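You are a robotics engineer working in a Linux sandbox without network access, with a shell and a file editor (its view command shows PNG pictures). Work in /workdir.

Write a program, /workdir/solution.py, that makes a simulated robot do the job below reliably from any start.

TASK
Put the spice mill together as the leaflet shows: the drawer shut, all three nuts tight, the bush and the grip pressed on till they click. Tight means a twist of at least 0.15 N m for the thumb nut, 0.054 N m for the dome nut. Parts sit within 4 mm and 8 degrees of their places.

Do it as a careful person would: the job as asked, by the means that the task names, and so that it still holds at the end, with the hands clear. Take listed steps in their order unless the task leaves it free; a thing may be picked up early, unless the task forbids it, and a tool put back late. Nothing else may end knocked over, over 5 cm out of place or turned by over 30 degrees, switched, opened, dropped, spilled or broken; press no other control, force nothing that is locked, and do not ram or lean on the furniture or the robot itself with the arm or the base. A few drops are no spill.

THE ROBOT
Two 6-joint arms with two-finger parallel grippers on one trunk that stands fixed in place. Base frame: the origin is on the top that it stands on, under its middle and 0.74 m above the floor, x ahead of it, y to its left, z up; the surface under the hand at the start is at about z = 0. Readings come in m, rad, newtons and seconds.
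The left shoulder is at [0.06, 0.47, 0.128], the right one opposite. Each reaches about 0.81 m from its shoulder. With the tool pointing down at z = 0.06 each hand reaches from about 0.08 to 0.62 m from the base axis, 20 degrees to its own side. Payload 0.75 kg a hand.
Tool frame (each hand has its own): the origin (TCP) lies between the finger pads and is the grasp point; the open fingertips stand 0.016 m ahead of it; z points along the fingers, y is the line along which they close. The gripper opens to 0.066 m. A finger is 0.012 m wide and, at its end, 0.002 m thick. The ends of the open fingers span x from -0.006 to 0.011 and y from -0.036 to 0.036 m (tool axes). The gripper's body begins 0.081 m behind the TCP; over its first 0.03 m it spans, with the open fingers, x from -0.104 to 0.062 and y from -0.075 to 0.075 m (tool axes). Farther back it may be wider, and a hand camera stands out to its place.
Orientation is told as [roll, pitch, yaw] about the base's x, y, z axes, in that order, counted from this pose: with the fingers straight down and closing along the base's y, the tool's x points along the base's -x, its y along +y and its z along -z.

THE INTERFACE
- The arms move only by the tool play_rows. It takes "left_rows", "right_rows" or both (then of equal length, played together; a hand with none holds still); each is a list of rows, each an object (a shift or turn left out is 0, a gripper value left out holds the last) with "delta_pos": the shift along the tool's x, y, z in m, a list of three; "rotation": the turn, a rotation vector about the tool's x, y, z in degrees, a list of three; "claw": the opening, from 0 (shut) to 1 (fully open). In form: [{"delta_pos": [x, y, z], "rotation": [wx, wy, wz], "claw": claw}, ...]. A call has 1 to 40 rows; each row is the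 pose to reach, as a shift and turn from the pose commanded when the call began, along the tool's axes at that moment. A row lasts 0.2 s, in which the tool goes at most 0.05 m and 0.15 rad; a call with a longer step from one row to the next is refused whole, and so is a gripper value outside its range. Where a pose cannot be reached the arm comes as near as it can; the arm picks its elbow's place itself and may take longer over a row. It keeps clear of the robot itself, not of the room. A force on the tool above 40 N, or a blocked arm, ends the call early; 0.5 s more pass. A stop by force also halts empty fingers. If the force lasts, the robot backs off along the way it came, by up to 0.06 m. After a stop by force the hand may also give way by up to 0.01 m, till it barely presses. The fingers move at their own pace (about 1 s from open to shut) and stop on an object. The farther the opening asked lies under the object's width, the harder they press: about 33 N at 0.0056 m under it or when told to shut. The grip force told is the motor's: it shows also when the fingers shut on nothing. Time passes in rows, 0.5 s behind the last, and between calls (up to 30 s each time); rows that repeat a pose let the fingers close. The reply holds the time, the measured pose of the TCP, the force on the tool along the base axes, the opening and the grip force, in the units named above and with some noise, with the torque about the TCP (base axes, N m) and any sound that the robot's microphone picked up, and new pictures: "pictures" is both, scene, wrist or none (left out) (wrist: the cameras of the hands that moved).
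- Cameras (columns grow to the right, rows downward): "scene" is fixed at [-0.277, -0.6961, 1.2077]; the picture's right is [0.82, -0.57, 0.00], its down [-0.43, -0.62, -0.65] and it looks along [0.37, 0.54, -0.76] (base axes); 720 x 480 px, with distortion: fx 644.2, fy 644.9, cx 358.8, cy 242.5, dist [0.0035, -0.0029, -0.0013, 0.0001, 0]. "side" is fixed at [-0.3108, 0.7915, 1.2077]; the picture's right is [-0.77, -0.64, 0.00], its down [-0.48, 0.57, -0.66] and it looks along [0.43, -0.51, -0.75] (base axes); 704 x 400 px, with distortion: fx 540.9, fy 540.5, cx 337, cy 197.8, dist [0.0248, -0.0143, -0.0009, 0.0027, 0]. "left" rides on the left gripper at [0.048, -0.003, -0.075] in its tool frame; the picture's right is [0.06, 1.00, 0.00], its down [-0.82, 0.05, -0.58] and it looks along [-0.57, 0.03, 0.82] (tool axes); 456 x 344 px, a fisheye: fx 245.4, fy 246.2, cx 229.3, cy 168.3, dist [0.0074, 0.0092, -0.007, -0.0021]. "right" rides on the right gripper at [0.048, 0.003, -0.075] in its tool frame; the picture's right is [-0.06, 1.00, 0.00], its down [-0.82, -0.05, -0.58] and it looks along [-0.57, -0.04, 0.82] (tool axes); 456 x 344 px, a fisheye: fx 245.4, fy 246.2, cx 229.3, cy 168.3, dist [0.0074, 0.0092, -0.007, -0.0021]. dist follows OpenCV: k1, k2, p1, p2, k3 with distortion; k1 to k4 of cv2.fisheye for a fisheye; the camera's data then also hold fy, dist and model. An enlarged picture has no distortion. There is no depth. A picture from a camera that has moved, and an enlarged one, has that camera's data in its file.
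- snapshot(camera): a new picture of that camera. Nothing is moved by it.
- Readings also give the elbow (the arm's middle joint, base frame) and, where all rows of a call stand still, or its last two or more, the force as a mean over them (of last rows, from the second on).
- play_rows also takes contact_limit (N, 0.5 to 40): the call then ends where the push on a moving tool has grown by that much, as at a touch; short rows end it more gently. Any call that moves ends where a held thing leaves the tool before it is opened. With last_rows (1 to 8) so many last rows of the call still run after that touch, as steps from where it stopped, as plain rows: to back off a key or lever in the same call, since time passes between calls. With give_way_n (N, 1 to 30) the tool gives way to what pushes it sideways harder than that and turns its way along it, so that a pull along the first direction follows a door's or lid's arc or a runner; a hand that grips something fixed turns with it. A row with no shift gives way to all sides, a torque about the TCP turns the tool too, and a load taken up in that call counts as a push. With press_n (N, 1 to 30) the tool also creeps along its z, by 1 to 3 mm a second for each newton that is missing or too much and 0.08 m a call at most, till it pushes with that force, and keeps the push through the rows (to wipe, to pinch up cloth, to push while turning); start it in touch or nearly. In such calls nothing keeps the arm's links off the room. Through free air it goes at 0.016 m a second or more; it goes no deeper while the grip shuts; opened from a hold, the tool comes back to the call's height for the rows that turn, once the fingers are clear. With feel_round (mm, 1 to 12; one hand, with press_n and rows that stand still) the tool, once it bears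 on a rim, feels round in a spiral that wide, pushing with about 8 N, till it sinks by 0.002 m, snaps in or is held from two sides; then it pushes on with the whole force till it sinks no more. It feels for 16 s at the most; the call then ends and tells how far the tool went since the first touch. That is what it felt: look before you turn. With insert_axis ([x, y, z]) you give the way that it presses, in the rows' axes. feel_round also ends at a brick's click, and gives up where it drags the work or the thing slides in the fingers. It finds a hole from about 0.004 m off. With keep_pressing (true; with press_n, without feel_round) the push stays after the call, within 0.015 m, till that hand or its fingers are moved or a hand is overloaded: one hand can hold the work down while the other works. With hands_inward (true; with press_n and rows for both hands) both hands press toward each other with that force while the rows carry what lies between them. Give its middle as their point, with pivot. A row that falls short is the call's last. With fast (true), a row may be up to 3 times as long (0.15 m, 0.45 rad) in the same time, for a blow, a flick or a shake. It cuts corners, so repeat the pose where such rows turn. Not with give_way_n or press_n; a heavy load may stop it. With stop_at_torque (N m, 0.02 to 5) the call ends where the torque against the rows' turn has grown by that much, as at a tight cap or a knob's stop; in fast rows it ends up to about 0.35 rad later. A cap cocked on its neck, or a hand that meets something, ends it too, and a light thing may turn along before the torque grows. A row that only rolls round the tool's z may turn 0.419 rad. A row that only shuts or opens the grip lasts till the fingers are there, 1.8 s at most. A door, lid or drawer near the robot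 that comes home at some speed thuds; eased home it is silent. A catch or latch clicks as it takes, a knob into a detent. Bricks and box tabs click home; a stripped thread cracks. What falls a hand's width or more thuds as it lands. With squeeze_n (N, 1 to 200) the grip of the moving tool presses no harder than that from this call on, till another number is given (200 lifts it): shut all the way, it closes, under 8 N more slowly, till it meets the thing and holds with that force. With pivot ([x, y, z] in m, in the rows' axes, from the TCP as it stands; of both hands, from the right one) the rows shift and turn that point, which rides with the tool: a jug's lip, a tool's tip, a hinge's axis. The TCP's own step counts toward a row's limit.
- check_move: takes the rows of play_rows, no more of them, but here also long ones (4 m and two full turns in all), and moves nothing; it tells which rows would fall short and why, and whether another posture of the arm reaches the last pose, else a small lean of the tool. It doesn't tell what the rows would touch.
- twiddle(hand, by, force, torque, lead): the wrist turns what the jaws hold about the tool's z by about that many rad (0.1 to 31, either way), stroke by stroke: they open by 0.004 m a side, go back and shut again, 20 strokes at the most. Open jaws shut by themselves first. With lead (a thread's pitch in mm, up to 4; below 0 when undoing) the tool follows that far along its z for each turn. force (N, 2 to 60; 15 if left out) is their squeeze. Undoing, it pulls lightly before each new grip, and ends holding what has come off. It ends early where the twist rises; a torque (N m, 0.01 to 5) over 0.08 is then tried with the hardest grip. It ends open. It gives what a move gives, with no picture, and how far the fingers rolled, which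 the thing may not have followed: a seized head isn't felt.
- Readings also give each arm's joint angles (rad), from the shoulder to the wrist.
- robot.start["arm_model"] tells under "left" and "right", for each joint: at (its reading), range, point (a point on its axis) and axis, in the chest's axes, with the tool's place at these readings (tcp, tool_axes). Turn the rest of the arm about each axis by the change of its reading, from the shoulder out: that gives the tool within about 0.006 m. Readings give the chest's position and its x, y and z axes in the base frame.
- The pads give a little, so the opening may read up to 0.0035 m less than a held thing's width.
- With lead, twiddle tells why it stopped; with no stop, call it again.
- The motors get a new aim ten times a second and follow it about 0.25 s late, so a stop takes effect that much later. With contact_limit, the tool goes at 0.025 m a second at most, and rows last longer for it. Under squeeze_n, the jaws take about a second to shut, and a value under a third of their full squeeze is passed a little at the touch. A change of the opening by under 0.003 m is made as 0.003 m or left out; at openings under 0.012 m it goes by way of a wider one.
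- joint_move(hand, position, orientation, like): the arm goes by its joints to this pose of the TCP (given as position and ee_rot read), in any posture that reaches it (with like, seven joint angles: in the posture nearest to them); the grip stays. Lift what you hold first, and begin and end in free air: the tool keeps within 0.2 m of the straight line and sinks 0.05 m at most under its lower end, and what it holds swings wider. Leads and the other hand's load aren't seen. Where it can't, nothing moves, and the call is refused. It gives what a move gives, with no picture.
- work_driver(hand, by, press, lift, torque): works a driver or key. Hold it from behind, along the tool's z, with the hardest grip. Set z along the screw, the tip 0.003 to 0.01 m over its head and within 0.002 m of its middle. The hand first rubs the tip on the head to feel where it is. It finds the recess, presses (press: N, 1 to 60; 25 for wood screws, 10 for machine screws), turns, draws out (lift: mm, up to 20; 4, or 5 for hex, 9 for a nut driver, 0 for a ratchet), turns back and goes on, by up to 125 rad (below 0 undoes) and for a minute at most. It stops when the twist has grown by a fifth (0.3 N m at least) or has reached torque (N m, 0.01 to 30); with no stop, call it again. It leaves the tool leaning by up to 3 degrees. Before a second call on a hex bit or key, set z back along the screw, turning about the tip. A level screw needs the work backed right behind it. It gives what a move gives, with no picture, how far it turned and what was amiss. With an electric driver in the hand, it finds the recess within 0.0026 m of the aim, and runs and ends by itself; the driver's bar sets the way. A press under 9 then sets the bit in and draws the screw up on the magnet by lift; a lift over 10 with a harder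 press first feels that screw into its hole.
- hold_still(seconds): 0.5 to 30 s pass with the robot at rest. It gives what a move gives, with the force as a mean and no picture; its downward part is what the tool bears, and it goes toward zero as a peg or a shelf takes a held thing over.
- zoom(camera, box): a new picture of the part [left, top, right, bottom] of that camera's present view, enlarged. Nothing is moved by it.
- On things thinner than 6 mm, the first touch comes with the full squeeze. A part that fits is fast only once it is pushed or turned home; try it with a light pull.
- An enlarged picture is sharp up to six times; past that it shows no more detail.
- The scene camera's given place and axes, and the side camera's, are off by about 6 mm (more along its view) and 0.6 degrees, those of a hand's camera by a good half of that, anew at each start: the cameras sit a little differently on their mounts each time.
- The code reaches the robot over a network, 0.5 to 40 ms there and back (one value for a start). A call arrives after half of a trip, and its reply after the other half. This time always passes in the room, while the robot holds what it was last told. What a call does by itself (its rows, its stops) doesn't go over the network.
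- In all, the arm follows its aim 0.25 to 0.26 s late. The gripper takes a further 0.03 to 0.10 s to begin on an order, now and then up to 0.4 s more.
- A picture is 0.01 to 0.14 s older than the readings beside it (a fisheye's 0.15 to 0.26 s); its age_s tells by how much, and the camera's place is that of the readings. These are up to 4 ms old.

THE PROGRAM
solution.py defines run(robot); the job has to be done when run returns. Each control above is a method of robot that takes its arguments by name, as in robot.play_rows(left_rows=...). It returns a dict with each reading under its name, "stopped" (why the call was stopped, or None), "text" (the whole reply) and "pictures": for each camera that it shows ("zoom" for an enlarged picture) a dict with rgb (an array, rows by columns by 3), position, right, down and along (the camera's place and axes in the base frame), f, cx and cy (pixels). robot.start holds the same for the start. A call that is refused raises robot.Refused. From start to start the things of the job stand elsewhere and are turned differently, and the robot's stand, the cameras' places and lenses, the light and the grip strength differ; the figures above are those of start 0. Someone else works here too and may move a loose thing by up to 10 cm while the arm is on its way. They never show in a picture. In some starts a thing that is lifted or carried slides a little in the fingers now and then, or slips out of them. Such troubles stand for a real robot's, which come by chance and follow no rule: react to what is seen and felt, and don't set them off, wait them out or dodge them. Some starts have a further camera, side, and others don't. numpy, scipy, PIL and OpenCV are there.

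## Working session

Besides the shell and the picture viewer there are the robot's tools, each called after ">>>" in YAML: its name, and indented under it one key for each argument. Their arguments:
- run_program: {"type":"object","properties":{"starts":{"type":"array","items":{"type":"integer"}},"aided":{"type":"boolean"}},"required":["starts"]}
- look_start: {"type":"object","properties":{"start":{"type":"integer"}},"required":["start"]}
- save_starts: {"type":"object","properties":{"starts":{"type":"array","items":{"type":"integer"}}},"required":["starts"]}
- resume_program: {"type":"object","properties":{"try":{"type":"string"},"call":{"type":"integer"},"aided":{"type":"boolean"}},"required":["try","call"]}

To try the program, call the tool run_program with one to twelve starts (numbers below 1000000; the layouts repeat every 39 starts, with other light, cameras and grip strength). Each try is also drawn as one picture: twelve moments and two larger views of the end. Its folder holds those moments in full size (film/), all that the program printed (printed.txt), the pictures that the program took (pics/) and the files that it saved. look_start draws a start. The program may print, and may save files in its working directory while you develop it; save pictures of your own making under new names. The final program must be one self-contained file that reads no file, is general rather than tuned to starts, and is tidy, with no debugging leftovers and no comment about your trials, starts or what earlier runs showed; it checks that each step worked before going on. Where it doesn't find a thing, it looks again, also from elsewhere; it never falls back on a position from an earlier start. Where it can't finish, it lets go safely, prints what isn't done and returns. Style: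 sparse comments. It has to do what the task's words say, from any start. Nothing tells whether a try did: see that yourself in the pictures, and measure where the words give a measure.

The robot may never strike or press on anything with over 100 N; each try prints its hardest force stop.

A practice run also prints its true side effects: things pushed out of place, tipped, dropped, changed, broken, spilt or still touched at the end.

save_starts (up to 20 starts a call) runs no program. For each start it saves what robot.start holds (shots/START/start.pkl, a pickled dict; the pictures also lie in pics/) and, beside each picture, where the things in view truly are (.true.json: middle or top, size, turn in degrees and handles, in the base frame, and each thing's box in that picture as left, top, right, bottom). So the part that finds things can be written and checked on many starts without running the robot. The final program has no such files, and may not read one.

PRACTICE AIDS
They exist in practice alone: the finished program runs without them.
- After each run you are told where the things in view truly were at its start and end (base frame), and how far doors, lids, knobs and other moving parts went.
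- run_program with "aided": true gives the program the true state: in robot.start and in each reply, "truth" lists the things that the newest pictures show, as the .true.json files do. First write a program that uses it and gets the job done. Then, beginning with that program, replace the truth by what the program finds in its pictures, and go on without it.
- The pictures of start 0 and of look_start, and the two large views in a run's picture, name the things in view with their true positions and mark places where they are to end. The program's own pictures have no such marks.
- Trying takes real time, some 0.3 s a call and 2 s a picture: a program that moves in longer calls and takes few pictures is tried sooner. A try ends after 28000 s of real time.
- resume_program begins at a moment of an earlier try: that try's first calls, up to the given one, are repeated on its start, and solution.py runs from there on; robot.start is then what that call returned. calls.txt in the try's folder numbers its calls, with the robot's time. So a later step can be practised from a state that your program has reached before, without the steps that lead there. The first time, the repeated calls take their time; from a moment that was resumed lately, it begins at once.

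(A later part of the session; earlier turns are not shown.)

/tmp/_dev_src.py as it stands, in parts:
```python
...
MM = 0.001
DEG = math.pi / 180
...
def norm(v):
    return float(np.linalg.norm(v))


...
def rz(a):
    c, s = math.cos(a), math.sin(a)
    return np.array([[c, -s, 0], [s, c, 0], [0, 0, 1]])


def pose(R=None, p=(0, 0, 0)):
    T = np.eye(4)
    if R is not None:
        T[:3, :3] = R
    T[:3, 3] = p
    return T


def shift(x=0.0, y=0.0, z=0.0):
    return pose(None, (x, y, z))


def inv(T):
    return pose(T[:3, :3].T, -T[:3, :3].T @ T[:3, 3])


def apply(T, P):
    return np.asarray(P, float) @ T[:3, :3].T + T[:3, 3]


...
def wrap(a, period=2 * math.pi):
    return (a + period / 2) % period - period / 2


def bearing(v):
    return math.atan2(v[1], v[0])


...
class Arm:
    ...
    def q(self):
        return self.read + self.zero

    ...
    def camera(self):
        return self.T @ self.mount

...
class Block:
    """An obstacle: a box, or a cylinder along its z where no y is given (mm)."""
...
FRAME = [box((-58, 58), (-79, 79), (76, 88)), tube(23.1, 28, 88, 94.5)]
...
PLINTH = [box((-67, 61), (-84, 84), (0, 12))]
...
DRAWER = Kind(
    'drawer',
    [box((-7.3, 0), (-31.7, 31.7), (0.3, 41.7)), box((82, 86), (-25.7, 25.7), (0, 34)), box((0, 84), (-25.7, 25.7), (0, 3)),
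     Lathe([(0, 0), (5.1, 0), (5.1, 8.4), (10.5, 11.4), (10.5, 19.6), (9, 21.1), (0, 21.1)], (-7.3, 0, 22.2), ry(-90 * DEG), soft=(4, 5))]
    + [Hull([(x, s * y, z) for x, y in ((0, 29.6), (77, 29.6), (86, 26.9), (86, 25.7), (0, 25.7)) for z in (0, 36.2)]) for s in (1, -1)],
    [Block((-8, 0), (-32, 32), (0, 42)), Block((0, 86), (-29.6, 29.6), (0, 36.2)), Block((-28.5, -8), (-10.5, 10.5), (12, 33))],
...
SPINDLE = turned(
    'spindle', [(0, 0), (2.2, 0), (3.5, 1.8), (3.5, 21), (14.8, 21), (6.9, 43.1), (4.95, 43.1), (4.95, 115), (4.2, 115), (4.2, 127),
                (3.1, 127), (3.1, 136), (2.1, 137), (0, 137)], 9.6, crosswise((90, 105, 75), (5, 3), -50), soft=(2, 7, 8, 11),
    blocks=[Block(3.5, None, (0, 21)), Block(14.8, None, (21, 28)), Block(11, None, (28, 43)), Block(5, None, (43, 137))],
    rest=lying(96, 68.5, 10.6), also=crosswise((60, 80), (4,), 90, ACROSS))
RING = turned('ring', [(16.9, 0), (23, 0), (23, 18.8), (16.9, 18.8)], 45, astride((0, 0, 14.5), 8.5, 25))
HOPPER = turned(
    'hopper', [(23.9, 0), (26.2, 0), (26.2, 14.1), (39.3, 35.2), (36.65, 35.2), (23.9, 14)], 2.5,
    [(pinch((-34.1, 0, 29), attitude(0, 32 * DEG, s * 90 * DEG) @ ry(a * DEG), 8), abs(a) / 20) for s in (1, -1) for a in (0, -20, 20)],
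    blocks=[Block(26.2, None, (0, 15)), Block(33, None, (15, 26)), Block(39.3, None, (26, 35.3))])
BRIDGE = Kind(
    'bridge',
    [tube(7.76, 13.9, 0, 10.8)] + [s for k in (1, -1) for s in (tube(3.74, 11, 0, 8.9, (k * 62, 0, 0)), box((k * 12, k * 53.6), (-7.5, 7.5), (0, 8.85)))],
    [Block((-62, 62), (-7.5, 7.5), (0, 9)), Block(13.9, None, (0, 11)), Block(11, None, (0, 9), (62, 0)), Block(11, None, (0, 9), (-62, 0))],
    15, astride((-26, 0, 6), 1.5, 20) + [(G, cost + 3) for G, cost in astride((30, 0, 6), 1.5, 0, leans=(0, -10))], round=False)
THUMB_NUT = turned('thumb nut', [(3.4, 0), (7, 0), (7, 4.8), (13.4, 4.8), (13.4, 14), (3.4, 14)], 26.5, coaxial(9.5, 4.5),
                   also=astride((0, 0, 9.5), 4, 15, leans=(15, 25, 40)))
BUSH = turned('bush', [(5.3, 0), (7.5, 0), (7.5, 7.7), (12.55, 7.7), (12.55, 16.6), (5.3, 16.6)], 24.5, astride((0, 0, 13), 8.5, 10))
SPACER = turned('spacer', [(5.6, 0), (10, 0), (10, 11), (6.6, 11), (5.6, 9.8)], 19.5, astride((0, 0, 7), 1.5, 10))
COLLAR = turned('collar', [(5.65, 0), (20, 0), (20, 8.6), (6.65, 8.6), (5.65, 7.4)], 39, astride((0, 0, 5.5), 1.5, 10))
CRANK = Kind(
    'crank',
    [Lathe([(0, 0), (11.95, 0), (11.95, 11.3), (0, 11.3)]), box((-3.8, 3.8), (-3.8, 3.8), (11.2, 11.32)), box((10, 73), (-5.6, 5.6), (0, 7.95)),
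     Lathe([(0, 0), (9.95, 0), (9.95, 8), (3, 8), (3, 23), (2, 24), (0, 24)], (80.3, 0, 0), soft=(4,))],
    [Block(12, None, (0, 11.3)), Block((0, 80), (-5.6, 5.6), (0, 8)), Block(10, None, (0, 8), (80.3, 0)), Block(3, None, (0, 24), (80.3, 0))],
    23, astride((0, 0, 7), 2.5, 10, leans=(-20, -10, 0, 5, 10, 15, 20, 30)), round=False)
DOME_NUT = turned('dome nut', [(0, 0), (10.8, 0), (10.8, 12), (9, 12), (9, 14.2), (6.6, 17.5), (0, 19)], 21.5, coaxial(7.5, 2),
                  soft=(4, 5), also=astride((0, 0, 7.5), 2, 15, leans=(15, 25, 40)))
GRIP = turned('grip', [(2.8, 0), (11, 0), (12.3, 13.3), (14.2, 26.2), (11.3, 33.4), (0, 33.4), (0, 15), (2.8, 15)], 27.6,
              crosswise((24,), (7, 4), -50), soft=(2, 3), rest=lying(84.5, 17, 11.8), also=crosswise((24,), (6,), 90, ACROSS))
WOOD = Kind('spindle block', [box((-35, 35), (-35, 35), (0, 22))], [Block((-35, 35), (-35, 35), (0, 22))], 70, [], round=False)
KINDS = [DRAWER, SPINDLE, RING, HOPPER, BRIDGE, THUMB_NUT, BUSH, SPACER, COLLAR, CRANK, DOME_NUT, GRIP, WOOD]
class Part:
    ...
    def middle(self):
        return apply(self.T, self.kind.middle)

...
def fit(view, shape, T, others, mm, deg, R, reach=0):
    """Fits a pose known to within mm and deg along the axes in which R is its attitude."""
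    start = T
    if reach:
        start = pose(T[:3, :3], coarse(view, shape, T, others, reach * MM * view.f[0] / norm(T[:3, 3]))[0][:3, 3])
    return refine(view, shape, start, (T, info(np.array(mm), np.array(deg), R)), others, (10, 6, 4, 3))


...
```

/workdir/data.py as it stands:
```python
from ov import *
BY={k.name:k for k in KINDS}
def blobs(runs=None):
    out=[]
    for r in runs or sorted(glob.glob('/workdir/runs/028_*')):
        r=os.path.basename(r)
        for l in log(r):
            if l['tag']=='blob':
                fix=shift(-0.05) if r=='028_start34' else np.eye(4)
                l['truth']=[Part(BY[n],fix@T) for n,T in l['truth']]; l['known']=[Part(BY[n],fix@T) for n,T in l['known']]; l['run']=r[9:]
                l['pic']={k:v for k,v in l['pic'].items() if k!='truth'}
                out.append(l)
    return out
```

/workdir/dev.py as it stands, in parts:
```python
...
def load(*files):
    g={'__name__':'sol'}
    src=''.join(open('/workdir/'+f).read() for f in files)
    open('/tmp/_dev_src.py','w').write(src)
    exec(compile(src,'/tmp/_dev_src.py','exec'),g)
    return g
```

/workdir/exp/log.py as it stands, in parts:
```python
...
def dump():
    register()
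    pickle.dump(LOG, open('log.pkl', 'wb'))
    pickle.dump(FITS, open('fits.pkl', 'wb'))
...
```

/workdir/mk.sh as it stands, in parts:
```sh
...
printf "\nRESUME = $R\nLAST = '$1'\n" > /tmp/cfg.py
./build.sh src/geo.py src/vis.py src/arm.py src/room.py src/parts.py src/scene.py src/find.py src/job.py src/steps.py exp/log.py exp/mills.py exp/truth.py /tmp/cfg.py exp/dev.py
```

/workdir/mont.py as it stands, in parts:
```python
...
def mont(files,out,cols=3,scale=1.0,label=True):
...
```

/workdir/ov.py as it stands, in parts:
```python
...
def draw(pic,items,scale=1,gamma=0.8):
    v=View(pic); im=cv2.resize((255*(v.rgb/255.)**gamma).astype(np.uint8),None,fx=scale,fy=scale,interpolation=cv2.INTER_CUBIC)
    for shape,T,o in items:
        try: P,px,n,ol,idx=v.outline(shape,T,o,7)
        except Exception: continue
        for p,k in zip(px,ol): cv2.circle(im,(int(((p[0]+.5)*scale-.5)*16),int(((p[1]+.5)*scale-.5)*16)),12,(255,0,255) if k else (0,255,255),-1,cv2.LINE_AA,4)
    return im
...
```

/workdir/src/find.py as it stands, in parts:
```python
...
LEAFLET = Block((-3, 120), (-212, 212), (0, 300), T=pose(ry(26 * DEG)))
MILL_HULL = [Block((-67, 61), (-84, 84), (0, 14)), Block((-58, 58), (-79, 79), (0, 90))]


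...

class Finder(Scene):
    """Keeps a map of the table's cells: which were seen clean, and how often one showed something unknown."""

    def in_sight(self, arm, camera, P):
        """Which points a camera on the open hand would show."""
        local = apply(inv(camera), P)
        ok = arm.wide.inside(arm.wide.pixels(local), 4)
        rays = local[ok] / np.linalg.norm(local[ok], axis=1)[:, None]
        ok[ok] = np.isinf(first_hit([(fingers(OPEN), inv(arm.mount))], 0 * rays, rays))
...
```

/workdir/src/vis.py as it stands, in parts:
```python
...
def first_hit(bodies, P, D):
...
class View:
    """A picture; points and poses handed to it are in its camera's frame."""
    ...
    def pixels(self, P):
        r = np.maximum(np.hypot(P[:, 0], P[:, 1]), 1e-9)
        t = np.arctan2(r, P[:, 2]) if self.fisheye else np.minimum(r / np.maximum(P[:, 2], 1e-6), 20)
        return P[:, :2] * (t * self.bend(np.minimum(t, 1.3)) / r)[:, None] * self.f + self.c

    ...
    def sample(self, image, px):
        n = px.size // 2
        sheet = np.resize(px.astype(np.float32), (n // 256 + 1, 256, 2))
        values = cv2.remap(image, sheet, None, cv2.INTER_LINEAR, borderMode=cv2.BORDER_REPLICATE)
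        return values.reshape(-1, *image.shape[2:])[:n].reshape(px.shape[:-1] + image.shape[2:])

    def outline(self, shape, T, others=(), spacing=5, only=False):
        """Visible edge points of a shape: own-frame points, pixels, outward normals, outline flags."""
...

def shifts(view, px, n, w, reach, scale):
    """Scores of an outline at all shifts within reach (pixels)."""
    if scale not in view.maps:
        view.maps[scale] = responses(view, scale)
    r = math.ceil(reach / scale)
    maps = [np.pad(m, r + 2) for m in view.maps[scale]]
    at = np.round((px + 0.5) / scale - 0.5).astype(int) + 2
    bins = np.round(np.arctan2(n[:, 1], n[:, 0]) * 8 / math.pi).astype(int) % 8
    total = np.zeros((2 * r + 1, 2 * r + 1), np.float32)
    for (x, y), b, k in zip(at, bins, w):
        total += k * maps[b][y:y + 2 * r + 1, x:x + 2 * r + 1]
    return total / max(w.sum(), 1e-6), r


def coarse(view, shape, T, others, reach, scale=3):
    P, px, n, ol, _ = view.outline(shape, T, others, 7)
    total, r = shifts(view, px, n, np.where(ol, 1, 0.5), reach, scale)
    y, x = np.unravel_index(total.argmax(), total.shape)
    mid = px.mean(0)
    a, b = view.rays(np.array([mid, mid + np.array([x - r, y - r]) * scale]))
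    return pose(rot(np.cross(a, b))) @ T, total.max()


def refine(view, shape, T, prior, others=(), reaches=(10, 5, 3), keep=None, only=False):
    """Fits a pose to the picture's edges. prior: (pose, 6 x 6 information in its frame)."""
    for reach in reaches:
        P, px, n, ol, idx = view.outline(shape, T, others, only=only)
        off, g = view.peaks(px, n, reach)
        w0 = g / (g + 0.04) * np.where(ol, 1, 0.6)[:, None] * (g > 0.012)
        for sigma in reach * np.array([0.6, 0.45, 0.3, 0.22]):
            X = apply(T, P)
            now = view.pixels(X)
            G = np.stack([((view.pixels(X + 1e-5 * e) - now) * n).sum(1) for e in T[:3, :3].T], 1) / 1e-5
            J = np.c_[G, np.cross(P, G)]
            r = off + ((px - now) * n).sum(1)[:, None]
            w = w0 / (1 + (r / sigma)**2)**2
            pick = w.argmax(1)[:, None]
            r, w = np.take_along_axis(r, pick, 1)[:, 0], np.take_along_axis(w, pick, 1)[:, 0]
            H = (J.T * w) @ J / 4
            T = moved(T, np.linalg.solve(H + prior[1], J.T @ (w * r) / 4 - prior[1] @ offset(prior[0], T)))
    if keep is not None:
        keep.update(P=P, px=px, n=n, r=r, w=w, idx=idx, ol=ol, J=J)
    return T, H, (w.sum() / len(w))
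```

```bash
cd /workdir && python3 - <<'E'
p='src/vis.py'; s=open(p).read()
s=s.replace("def shifts(view, px, n, w, reach, scale):","def shifts(view, px, n, w, reach, scale, gate):")
s=s.replace("    maps = [np.pad(m, r + 2) for m in view.maps[scale]]\n","""    gate = 1 if gate is None else cv2.resize(gate, view.maps[scale][0].shape[::-1], interpolation=cv2.INTER_AREA)
    maps = [np.pad(m * gate, r + 2) for m in view.maps[scale]]
""")
s=s.replace("""def coarse(view, shape, T, others, reach, scale=3):
    P, px, n, ol, _ = view.outline(shape, T, others, 7)
    total, r = shifts(view, px, n, np.where(ol, 1, 0.5), reach, scale)
""","""def coarse(view, shape, T, others, reach, scale=3, gate=None):
    \"\"\"Shifts a shape across the picture to where its edges show best; the gate weighs the pixels.\"\"\"
    P, px, n, ol, _ = view.outline(shape, T, others, max(7, 1.5 * scale))
    if len(px) < 5:
        return T, 0.0
    total, r = shifts(view, px, n, np.where(ol, 1, 0.5), reach, scale, gate)
""")
s=s.replace("""        P, px, n, ol, idx = view.outline(shape, T, others, only=only)
""","""        P, px, n, ol, idx = view.outline(shape, T, others, only=only)
        if len(px) < 5:
            return T, prior[1], 0.0
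""")
open(p,'w').write(s)
p='src/find.py'; s=open(p).read()
s=s.replace('''class Finder(Scene):''','''def on_table(kind, p, yaw):
    return pose(rz(yaw), (p[0], p[1], 0)) @ shift(*-apply(kind.rest, kind.middle)[:2]) @ kind.rest


class Study:
    """Finds out what an enlarged picture shows on the table."""

    def __init__(self, view, camera, others):
        self.view, self.camera, self.others = view, camera, others
        self.px = np.indices((view.h // 3, view.w // 3))[::-1].transpose(1, 2, 0) * 3 + 1.0
        self.rays = view.rays(self.px.reshape(-1, 2))
        self.depth = first_hit(others, 0 * self.rays, self.rays)
        self.tint = view.sample(view.log, self.px.reshape(-1, 2)) @ TINT.T
        wood = np.isinf(self.depth) & (np.abs(self.tint[:, 1] - 0.19) < 0.17) & (np.abs(self.tint[:, 2] - 0.43) < 0.25)
        self.tint -= np.median(self.tint[wood], 0) if wood.any() else 0

    def image(self, values):
        return values.reshape(self.px.shape[:2]).astype(np.uint8)

    def likeness(self, kind):
        """Which pixels are nearer to the part's colour than to that of the table, lit or shaded."""
        shade = np.clip(self.tint[:, :1], -0.8, 0.2) * SHADE
        own, table = (np.linalg.norm((self.tint - c) / [0.35, 0.1, 0.13], axis=1) for c in (TINTS[kind], shade))
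        return (own < 2.5) & (own < table + 0.3)

    def judge(self, kind, T):
        """Fits a pose; tells how well shape and colour agree, and how much of the part shows."""
        tilt = 5 if kind.rest[2, 2] < 0.9 else 0.2
        C = inv(self.camera)
        F, _, edges = fit(self.view, kind.shape, C @ T, self.others, (10, 10, 2 if tilt > 1 else 0.3), (tilt, tilt, 10), T[:3, :3])
        depth = first_hit([(kind.shape, F)], 0 * self.rays, self.rays)
        inside = depth < self.depth
        if inside.sum() < 20:
            return 0.0, T, 0.0
        pixel = 3 * norm(F[:3, 3]) / self.view.f[0]
        grown = [cv2.dilate(self.image(np.isfinite(depth)), np.ones((n, n))).ravel() > 0 for n in 2 * (np.array([1, 4]) * MM / pixel).astype(int) + 3]
        around = grown[1] & ~grown[0] & np.isinf(self.depth)
        like = self.likeness(kind)
        colour = norm((np.median(self.tint[inside], 0) - TINTS[kind]) / [0.2, 0.06, 0.1])
        X = apply(F, kind.points)
        rays = X / np.linalg.norm(X, axis=1)[:, None]
        shown = (self.view.inside(self.view.pixels(X)) & (first_hit(self.others, 0 * rays, rays) > np.linalg.norm(X, axis=1))).mean()
        self.notes = edges, colour, like[inside].mean(), like[around].mean() if around.any() else 0, shown
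        return edges, self.camera @ F, shown

    def propose(self, kind, middle, reach):
        """The likeliest poses of such a part within reach of the middle."""
        view, C, eye = self.view, inv(self.camera), self.camera[:3, 3]
        pixel = norm(eye - middle) / view.f[0]
        like = (self.likeness(kind) | (kind is WOOD)) & np.isinf(self.depth)
        if like.sum() * (3 * pixel)**2 < 0.25 * kind.radius * 0.012:
            return []
        n = 2 * round(0.002 / pixel / 3) + 1
        gate = np.clip(3 * cv2.blur(self.image(like).astype(np.float32), (n + 2, n + 2)), 0, 1)
        height = apply(kind.rest, kind.middle)[2]

        def slide(p, yaw, reach, cell):
            T, score = coarse(view, kind.shape, C @ on_table(kind, p, yaw), (), reach / pixel, max(2, round(cell / pixel)), gate)
            ray = apply(self.camera @ T, kind.middle) - eye
            return score, eye + ray * (height - eye[2]) / ray[2], yaw

        step = 0.008 / kind.radius
        span = step if kind.round and kind.rest[2, 2] > 0.9 else 2 * math.pi / {WOOD: 4, BRIDGE: 2}.get(kind, 1)
        tries = sorted((slide(middle, yaw, reach, min(0.003, 0.1 * kind.radius)) for yaw in np.arange(0, span, step)), key=first)[-3:]
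        tries = [max((slide(p, yaw + d * step, 0.006, 0.0012) for d in (-0.5, -0.25, 0, 0.25, 0.5)), key=first) for _, p, yaw in tries]
        return [on_table(kind, p, yaw) for _, p, yaw in sorted(tries, key=first)[-2:]]


class Finder(Scene):''')
s=s.replace("MILL_HULL = [Block((-67, 61), (-84, 84), (0, 14)), Block((-58, 58), (-79, 79), (0, 90))]\n",'''# Colours as brightness, redness and yellowness, in logarithms, against those of the table.
TINT = np.array([[1 / 3, 1 / 3, 1 / 3], [1, -1, 0], [0.5, 0.5, -1]], np.float32)
SHADE = np.array([1, -0.15, -0.2])
TINTS = {DRAWER: (-0.45, 0.16, 0.23), SPINDLE: (-0.2, -0.05, -0.2), RING: (-0.84, 0.05, -0.03), HOPPER: (-0.46, 0.2, 0.83),
         BRIDGE: (-0.49, -0.47, -0.2), THUMB_NUT: (-0.47, 0.14, 0.81), BUSH: (0.29, -0.13, -0.32), SPACER: (-1.09, -0.03, -0.22),
         COLLAR: (-0.14, -0.08, -0.22), CRANK: (-0.49, -0.47, -0.2), DOME_NUT: (-0.14, -0.02, -0.1), GRIP: (-0.41, 0.36, 0.43),
         WOOD: (0.02, 0.03, 0.09)}
''')
open(p,'w').write(s)
E
cat > t34.py <<'E'
from data import *
import multiprocessing as mp
B=[b for i,b in enumerate(blobs()) if b['run']!='34' or i%3==0]
def one(i):
    b=B[i]; t0=time.process_time(); v=View(b['pic']); C=inv(b['camera']); P=b['P']
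    mid=(P.min(0)+P.max(0))/2; reach=np.linalg.norm(P-mid,axis=1).max()
    known=b['known'] if b['run']!='34' else []
    others=[b['hand'],(FRAME+PLINTH,C)]+[(q.kind.shape,C@q.T) for q in known if norm(q.middle-mid)<0.25]
    st=Study(v,b['camera'],others); rows=[]
    for kind in KINDS:
        for T in st.propose(kind,mid,reach+0.01):
            st.notes=None; e,T,shown=st.judge(kind,T)
            if st.notes is None: continue
            m=apply(T,kind.middle)
            err=min([(norm(m-q.middle)*1000, abs(wrap(bearing((T@inv(kind.rest))[:3,0])-bearing((q.T@inv(kind.rest))[:3,0]),2*math.pi/{WOOD:4,BRIDGE:2}.get(kind,1)))/DEG*(not(kind.round and kind.rest[2,2]>0.9))) for q in b['truth'] if q.kind is kind] or [(999,0)])
            rows.append((i,kind.name,*st.notes,*err,T))
    near=[q.kind.name for q in b['truth'] if not any(norm(q.middle-k.middle)<0.002 for k in known) and np.linalg.norm(apply(q.T,q.kind.points)[:,None,:2]-P[None,:,:2],axis=2).min()<0.006 and v.inside(v.pixels(apply(C@q.T,q.kind.points))).mean()>0.9]
    return rows,near,time.process_time()-t0
if __name__=='__main__':
    with mp.Pool(2) as Pl: R=Pl.map(one,range(len(B)),4)
    pickle.dump(R,open('/tmp/t34.pkl','wb')); print(len(R),np.mean([r[2] for r in R]))
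E
cat > t35.py <<'E'
import pickle,numpy as np,collections
np.set_printoptions(precision=2,suppress=True,linewidth=200)
R=pickle.load(open('/tmp/t34.pkl','rb'))
T=collections.defaultdict(list);F=collections.defaultdict(list);miss=collections.Counter();tot=collections.Counter()
for i,(rows,near,_) in enumerate(R):
    for r in rows:
        (T if r[7]<9 and r[8]<10 else F)[r[1]].append([*r[2:7],r[0]])
    for n in near:
        tot[n]+=1
        if not any(r[1]==n and r[7]<9 and r[8]<10 for r in rows): miss[n]+=1; print((i,n),end='')
print()
for k in T:
    t=np.array(T[k]); t=t[t[:,4]>0.8]; f=np.array(F[k]); f=f[(f[:,1]<3)&(f[:,4]>0.5)]
    print('%-13s'%k,'%d/%d'%(miss[k],tot[k]),'true lo',np.percentile(t,5,0)[[0,2]],'hi',np.percentile(t,95,0)[[1,3]],'false',len(f),f[np.argsort(-f[:,0]*(f[:,2]-f[:,3]))[:2]].round(2).tolist())
E
time OMP_NUM_THREADS=1 python3 t34.py && python3 t35.py
```

```text
421 1.0350015979453684
(120, 'spindle')(167, 'spindle block')(305, 'thumb nut')(337, 'collar')(347, 'crank')(348, 'grip')
bridge        0/12 true lo [0.27 0.67] hi [3.01 0.  ] false 2 [[0.1, 1.74, 0.54, 0.06, 0.93, 26.0], [0.09, 2.86, 0.51, 0.07, 0.94, 26.0]]
hopper        0/9 true lo [0.38 0.42] hi [4.2 0. ] false 3 [[0.08, 2.34, 0.45, 0.0, 0.75, 12.0], [0.06, 1.71, 0.33, 0.02, 0.54, 142.0]]
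ring          0/13 true lo [0.34 0.39] hi [2.7  0.19] false 63 [[0.14, 2.57, 0.97, 0.0, 1.0, 76.0], [0.14, 2.57, 0.79, 0.0, 1.0, 211.0]]
drawer        0/14 true lo [0.16 0.48] hi [2.35 0.29] false 131 [[0.24, 0.41, 0.75, 0.02, 1.0, 393.0], [0.17, 2.53, 0.83, 0.0, 1.0, 302.0]]
spindle       1/11 true lo [0.15 0.49] hi [1.86 0.07] false 337 [[0.2, 1.83, 0.97, 0.0, 1.0, 302.0], [0.22, 1.55, 0.89, 0.0, 1.0, 276.0]]
spacer        0/8 true lo [0.4  0.74] hi [1.26 0.03] false 41 [[0.2, 2.42, 0.89, 0.0, 1.0, 382.0], [0.14, 2.89, 0.83, 0.0, 1.0, 276.0]]
bush          0/11 true lo [0.44 0.71] hi [1.08 0.  ] false 38 [[0.13, 1.86, 0.95, 0.05, 0.53, 411.0], [0.25, 1.67, 0.93, 0.49, 0.56, 267.0]]
thumb nut     1/27 true lo [0.39 0.65] hi [2.47 0.  ] false 3 [[0.09, 1.1, 0.9, 0.39, 1.0, 284.0], [0.1, 2.88, 0.86, 0.67, 1.0, 1.0]]
grip          1/10 true lo [0.22 0.77] hi [1.69 0.  ] false 32 [[0.34, 2.32, 0.83, 0.0, 1.0, 73.0], [0.18, 1.28, 0.86, 0.02, 1.0, 165.0]]
collar        1/14 true lo [0.36 0.68] hi [1.83 0.  ] false 156 [[0.19, 2.54, 0.87, 0.0, 1.0, 302.0], [0.16, 1.4, 0.97, 0.0, 1.0, 211.0]]
dome nut      0/10 true lo [0.19 0.39] hi [1.89 0.01] false 244 [[0.23, 2.02, 0.97, 0.15, 1.0, 326.0], [0.17, 0.8, 1.0, 0.0, 1.0, 3.0]]
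crank         1/8 true lo [0.29 0.72] hi [1.41 0.  ] false 43 [[0.23, 0.77, 0.8, 0.01, 0.51, 90.0], [0.19, 1.09, 0.79, 0.01, 1.0, 379.0]]
spindle block 1/13 true lo [0.27 0.71] hi [0.79 0.39] false 616 [[0.45, 2.89, 0.85, 0.52, 1.0, 265.0], [0.19, 0.9, 0.63, 0.08, 0.52, 116.0]]
real	3m42.045s
user	7m15.401s
sys	0m2.346s
```

```bash
cd /workdir && cat > t36.py <<'E'
from data import *
B=[b for i,b in enumerate(blobs()) if b['run']!='34' or i%3==0]; R=pickle.load(open('/tmp/t34.pkl','rb')); ims=[]
for a in sys.argv[1:]:
    i,_,n=a.partition(':'); i=int(i); b=B[i]; C=inv(b['camera'])
    rows=sorted([r for r in R[i][0] if r[1].startswith(n)],key=lambda r:-r[2]*(r[4]-r[5])*(r[3]<5))[:1]
    im=draw(b['pic'],[(BY[r[1]].shape,C@r[9],()) for r in rows]); v=View(b['pic'])
    for p in v.pixels(apply(C,b['P']))[::3]: cv2.circle(im,tuple(map(int,p)),1,(0,255,0),-1)
    im=cv2.resize(im,None,fx=240/max(im.shape),fy=240/max(im.shape),interpolation=cv2.INTER_AREA); cv2.putText(im,'%d %s'%(i,rows[0][1] if rows else ''),(3,14),0,0.45,(255,0,0),1); ims.append(im)
mont(ims,'v/a.png',6,1,False)
E
OMP_NUM_THREADS=1 python3 t36.py 302 276 211 382 393 76 73 165 326 3 90 379 265 116 411 267 120:spindle 167:spindle\ b 305:th 337:co 347:cr 348:gr 26 284
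```

```text
(no output)
```

View /workdir/v/a.png

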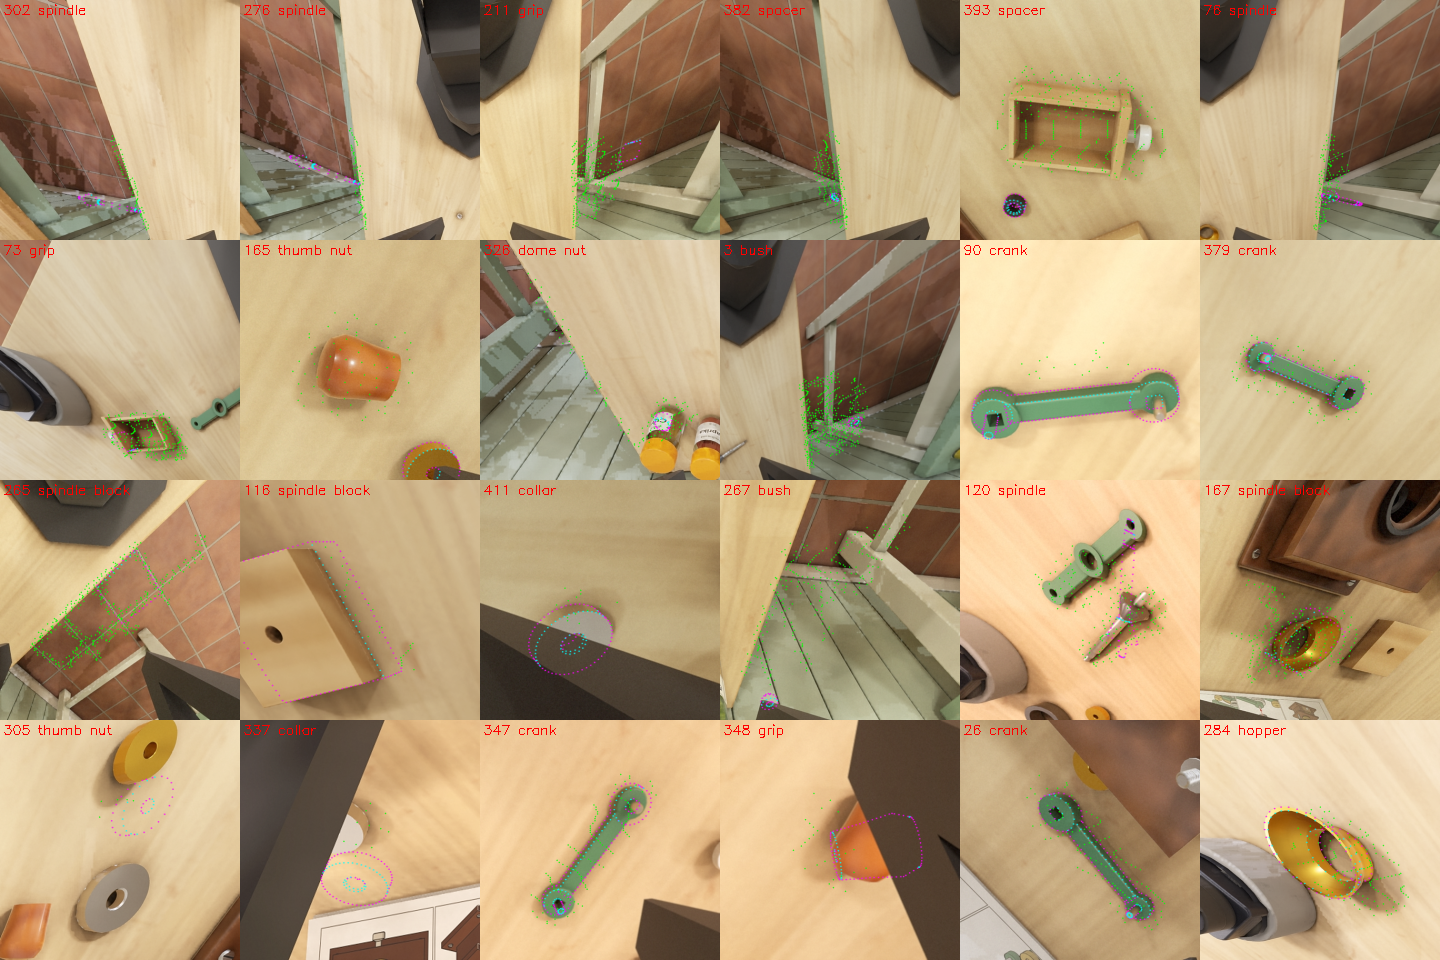

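```bash
cd /workdir && python3 - <<'E'
p='src/find.py'; s=open(p).read()
a=s.index("class Study:"); b=s.index("class Finder(Scene):")
s=s[:a]+'''def woody(tint):
    """The colours against the table's, and how far each is from the table's, lit or shaded."""
    likely = (np.abs(tint[:, 1] - 0.19) < 0.17) & (np.abs(tint[:, 2] - 0.43) < 0.25) & (tint[:, 0] > 4.3)
    tint = tint - (np.median(tint[likely], 0) if likely.any() else 0)
    return tint, np.linalg.norm((tint - np.clip(tint[:, :1], -0.8, 0.2) * SHADE) / [0.35, 0.1, 0.13], axis=1)


class Study:
    """Finds out what an enlarged picture shows on the table; the others are the bodies already known in it."""

    def __init__(self, view, camera, others):
        self.view, self.camera, self.others = view, camera, others
        self.shape = view.h // 3, view.w // 3
        px = np.indices(self.shape)[::-1].reshape(2, -1).T * 3 + 1.0
        self.rays = view.rays(px)
        self.depth = first_hit(others, 0 * self.rays, self.rays)
        self.tint, self.off_wood = woody(view.sample(view.log, px) @ TINT.T)

    def image(self, values):
        return values.reshape(self.shape).astype(np.float32)

    def like(self, kind):
        off = np.linalg.norm((self.tint - TINTS[kind]) / [0.35, 0.1, 0.13], axis=1)
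        return (off < 2.5) & ((off < self.off_wood + 0.3) | (kind is WOOD))

    def judge(self, kind, T):
        """Fits a pose; tells how well shape and colour agree with it, and how much of the part shows."""
        loose = kind.rest[2, 2] < 0.9
        tilt = 5 if loose else 0.2
        F, _, edges = fit(self.view, kind.shape, inv(self.camera) @ T, self.others, (10, 10, 2 if loose else 0.3), (tilt, tilt, 10), T[:3, :3])
        depth = first_hit([(kind.shape, F)], 0 * self.rays, self.rays)
        inside = depth < self.depth
        away = cv2.distanceTransform(self.image(np.isinf(depth)).astype(np.uint8), cv2.DIST_L2, 3).ravel() * 3 * norm(F[:3, 3]) / self.view.f[0]
        around = (away > 0.002) & (away < 0.007) & np.isinf(self.depth)
        if inside.sum() < 20 or around.sum() < 20:
            return 0.0, T, 0.0
        colour = norm((np.median(self.tint[inside], 0) - TINTS[kind]) / [0.2, 0.06, 0.1])
        filled, apart = self.like(kind)[inside].mean(), (self.off_wood[around] < 1.3).mean()
        X = apply(F, kind.points)
        far = np.linalg.norm(X, axis=1)
        shown = self.view.inside(self.view.pixels(X)) & (first_hit(self.others, 0 * X, X / far[:, None]) > far)
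        self.notes = edges, colour, filled, apart, shown.mean()
        return edges * min(1, filled + 0.3) * apart**2 / (1 + (colour / 5)**4), self.camera @ F, shown.mean()

    def propose(self, kind, middle, reach):
        """The likeliest poses of such a part within reach of the middle."""
        view, C, eye = self.view, inv(self.camera), self.camera[:3, 3]
        pixel, height = norm(eye - middle) / view.f[0], apply(kind.rest, kind.middle)[2]
        like = self.like(kind) & np.isinf(self.depth)
        if like.sum() * (3 * pixel)**2 < 0.003 * kind.radius:
            return []
        n = 2 * round(0.0007 / pixel) + 3
        gate = np.clip(3 * cv2.blur(self.image(like), (n, n)), 0, 1)

        def slide(p, yaw, reach, cell):
            T, score = coarse(view, kind.shape, C @ on_table(kind, p, yaw), (), reach / pixel, max(2, round(cell / pixel)), gate)
            ray = apply(self.camera @ T, kind.middle) - eye
            return score, eye + ray * (height - eye[2]) / ray[2], yaw

        def polish(p, yaw):
            return max((slide(p, yaw + d * step, 0.008, 0.0012) for d in (-0.5, -0.25, 0, 0.25, 0.5)), key=first)

        step, cell = 0.008 / kind.radius, min(0.003, 0.1 * kind.radius)
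        if kind.round and kind.rest[2, 2] > 0.9:
            return [on_table(kind, slide(slide(middle, 0, reach, cell)[1], 0, 0.004, 0.001)[1], 0)]
        span = 2 * math.pi / {WOOD: 4, BRIDGE: 2}.get(kind, 1)
        tries = sorted((slide(middle, yaw, reach, cell) for yaw in np.arange(0, span, step)), key=first)[-3:]
        _, p, yaw = max((polish(p, yaw) for _, p, yaw in tries), key=first)
        return [on_table(kind, p, yaw), on_table(kind, *polish(p, yaw + span / 2)[1:])]

    def best(self, kinds, middle, reach):
        """The part that the picture shows best, if it shows one well."""
        found = [(*self.judge(kind, T), kind) for kind in kinds for T in self.propose(kind, middle, reach)]
        score, T, shown, kind = max(found, key=lambda f: f[0] * f[3].radius**0.25, default=(0, 0, 0, 0))
        return Part(kind, T) if score > 0.12 and shown > 0.7 else None


'''+s[b:]
open(p,'w').write(s)
p='t34.py'; s=open(p).read()
s=s.replace("rows.append((i,kind.name,*st.notes,*err,T))","rows.append((i,kind.name,*st.notes,*err,T,e))")
open(p,'w').write(s)
E
cat > t35.py <<'E'
from data import *
R=pickle.load(open('/tmp/t34.pkl','rb'))
T=collections.defaultdict(list);F=[];M=[]
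for i,(rows,near,_) in enumerate(R):
    if not rows: continue
    r=max(rows,key=lambda r:r[10]*BY[r[1]].radius**0.25); ok=r[7]<9 and r[8]<10
    if r[6]<0.7: continue
    if ok: T[r[1]].append((r[10],i))
    else: F.append((round(r[10],2),i,r[1],near,*np.round(r[2:9],2).tolist()))
for k in T: print('%-13s'%k,len(T[k]),[(round(float(a),2),i) for a,i in sorted(T[k])[:4]],'med %.2f'%np.median([a for a,_ in T[k]]))
for f in sorted(F)[::-1][:16]: print(float(f[0]),*f[1:])
E
time OMP_NUM_THREADS=1 python3 t34.py && python3 t35.py
```

```text
421 1.0946813886603322
bridge        14 [(0.18, 172), (0.2, 158), (0.21, 121), (0.21, 120)] med 0.25
hopper        9 [(0.16, 360), (0.17, 284), (0.2, 330), (0.21, 167)] med 0.26
ring          10 [(0.21, 272), (0.23, 212), (0.24, 287), (0.25, 335)] med 0.27
drawer        11 [(0.12, 73), (0.19, 173), (0.24, 4), (0.25, 149)] med 0.31
spindle       7 [(0.12, 199), (0.17, 336), (0.23, 362), (0.23, 5)] med 0.23
spacer        8 [(0.06, 246), (0.35, 243), (0.4, 14), (0.41, 344)] med 0.41
bush          10 [(0.44, 193), (0.45, 277), (0.47, 346), (0.48, 274)] med 0.51
thumb nut     24 [(0.34, 72), (0.35, 88), (0.37, 401), (0.38, 345)] med 0.43
grip          6 [(0.27, 18), (0.29, 87), (0.32, 380), (0.34, 206)] med 0.33
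collar        11 [(0.33, 19), (0.36, 135), (0.36, 195), (0.36, 86)] med 0.36
dome nut      8 [(0.13, 278), (0.19, 385), (0.2, 137), (0.25, 20)] med 0.26
crank         6 [(0.23, 218), (0.3, 191), (0.32, 347), (0.36, 26)] med 0.34
spindle block 12 [(0.27, 397), (0.27, 162), (0.29, 233), (0.3, 232)] med 0.35
0.23 197 spindle block ['hopper'] 0.3 2.43 0.62 0.94 0.76 148.07 0.04
0.21 407 spindle block [] 0.21 1.09 1.0 1.0 0.79 74.25 0.03
0.2 153 spindle block [] 0.2 1.04 0.98 1.0 1.0 204.87 0.14
0.2 145 spindle block [] 0.2 0.82 0.99 1.0 1.0 195.03 0.1
0.2 48 spindle block [] 0.31 2.83 0.93 0.84 0.87 660.4 22.79
0.19 109 spindle block [] 0.22 1.03 0.92 0.93 1.0 758.44 0.09
0.19 50 spindle block [] 0.3 2.81 0.93 0.83 0.86 660.26 22.8
0.18 377 spindle block ['grip'] 0.19 0.75 0.78 0.98 0.96 409.32 43.3
0.18 166 spindle block ['dome nut'] 0.19 1.06 0.97 0.98 0.98 502.76 1.8
0.17 146 spindle block [] 0.18 0.89 0.99 0.99 0.99 260.94 0.03
0.16 378 spindle block ['dome nut'] 0.16 0.93 0.83 1.0 0.78 408.91 43.32
0.16 297 spindle block [] 0.16 1.44 0.99 1.0 0.99 149.57 0.01
0.15 267 spindle block [] 0.25 2.18 0.97 0.78 1.0 638.87 43.25
0.14 237 spindle block [] 0.21 1.02 0.76 0.81 0.89 303.65 28.39
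0.14 213 spindle block [] 0.22 1.01 0.99 0.8 0.94 95.9 33.95
0.14 211 dome nut [] 0.23 1.08 0.5 0.86 1.0 913.18 0.0
real	3m54.462s
user	7m40.631s
sys	0m2.168s
```

```bash
cd /workdir && python3 - <<'E'
from data import *
R=pickle.load(open('/tmp/t34.pkl','rb'))
for i in (246,199,278,360,5,336,211,172):
    r=max(R[i][0],key=lambda r:r[10]*BY[r[1]].radius**0.25); print(i,r[1],np.round(r[2:9],2),r[9][2,2:].round(3))
E
sed -i 's/key=lambda r:-r\[2\]\*(r\[4\]-r\[5\])\*(r\[3\]<5)/key=lambda r:-r[10]*BY[r[1]].radius**0.25/' t36.py; OMP_NUM_THREADS=1 python3 t36.py 246 199 278 360 5 336 211 172 397 162 233 197
```

```text
246 spacer [0.11 3.27 0.37 0.97 0.79 6.49 0.  ] [1. 0.]
199 spindle [0.15 1.62 0.51 0.99 0.88 3.91 4.4 ] [-0.12  0.02]
278 dome nut [0.18 1.82 0.44 1.   1.   1.57 0.  ] [1. 0.]
360 hopper [0.5  4.53 0.38 0.87 1.   2.15 0.  ] [ 1. -0.]
5 spindle [0.23 0.82 0.84 1.   1.   3.46 0.49] [-0.14  0.02]
336 spindle [0.26 0.28 0.81 0.82 0.97 4.98 0.08] [-0.02  0.02]
211 dome nut [  0.23   1.08   0.5    0.86   1.   913.18   0.  ] [ 1. -0.]
172 bridge [0.28 0.13 0.84 0.81 1.   4.55 0.35] [ 1. -0.]
```

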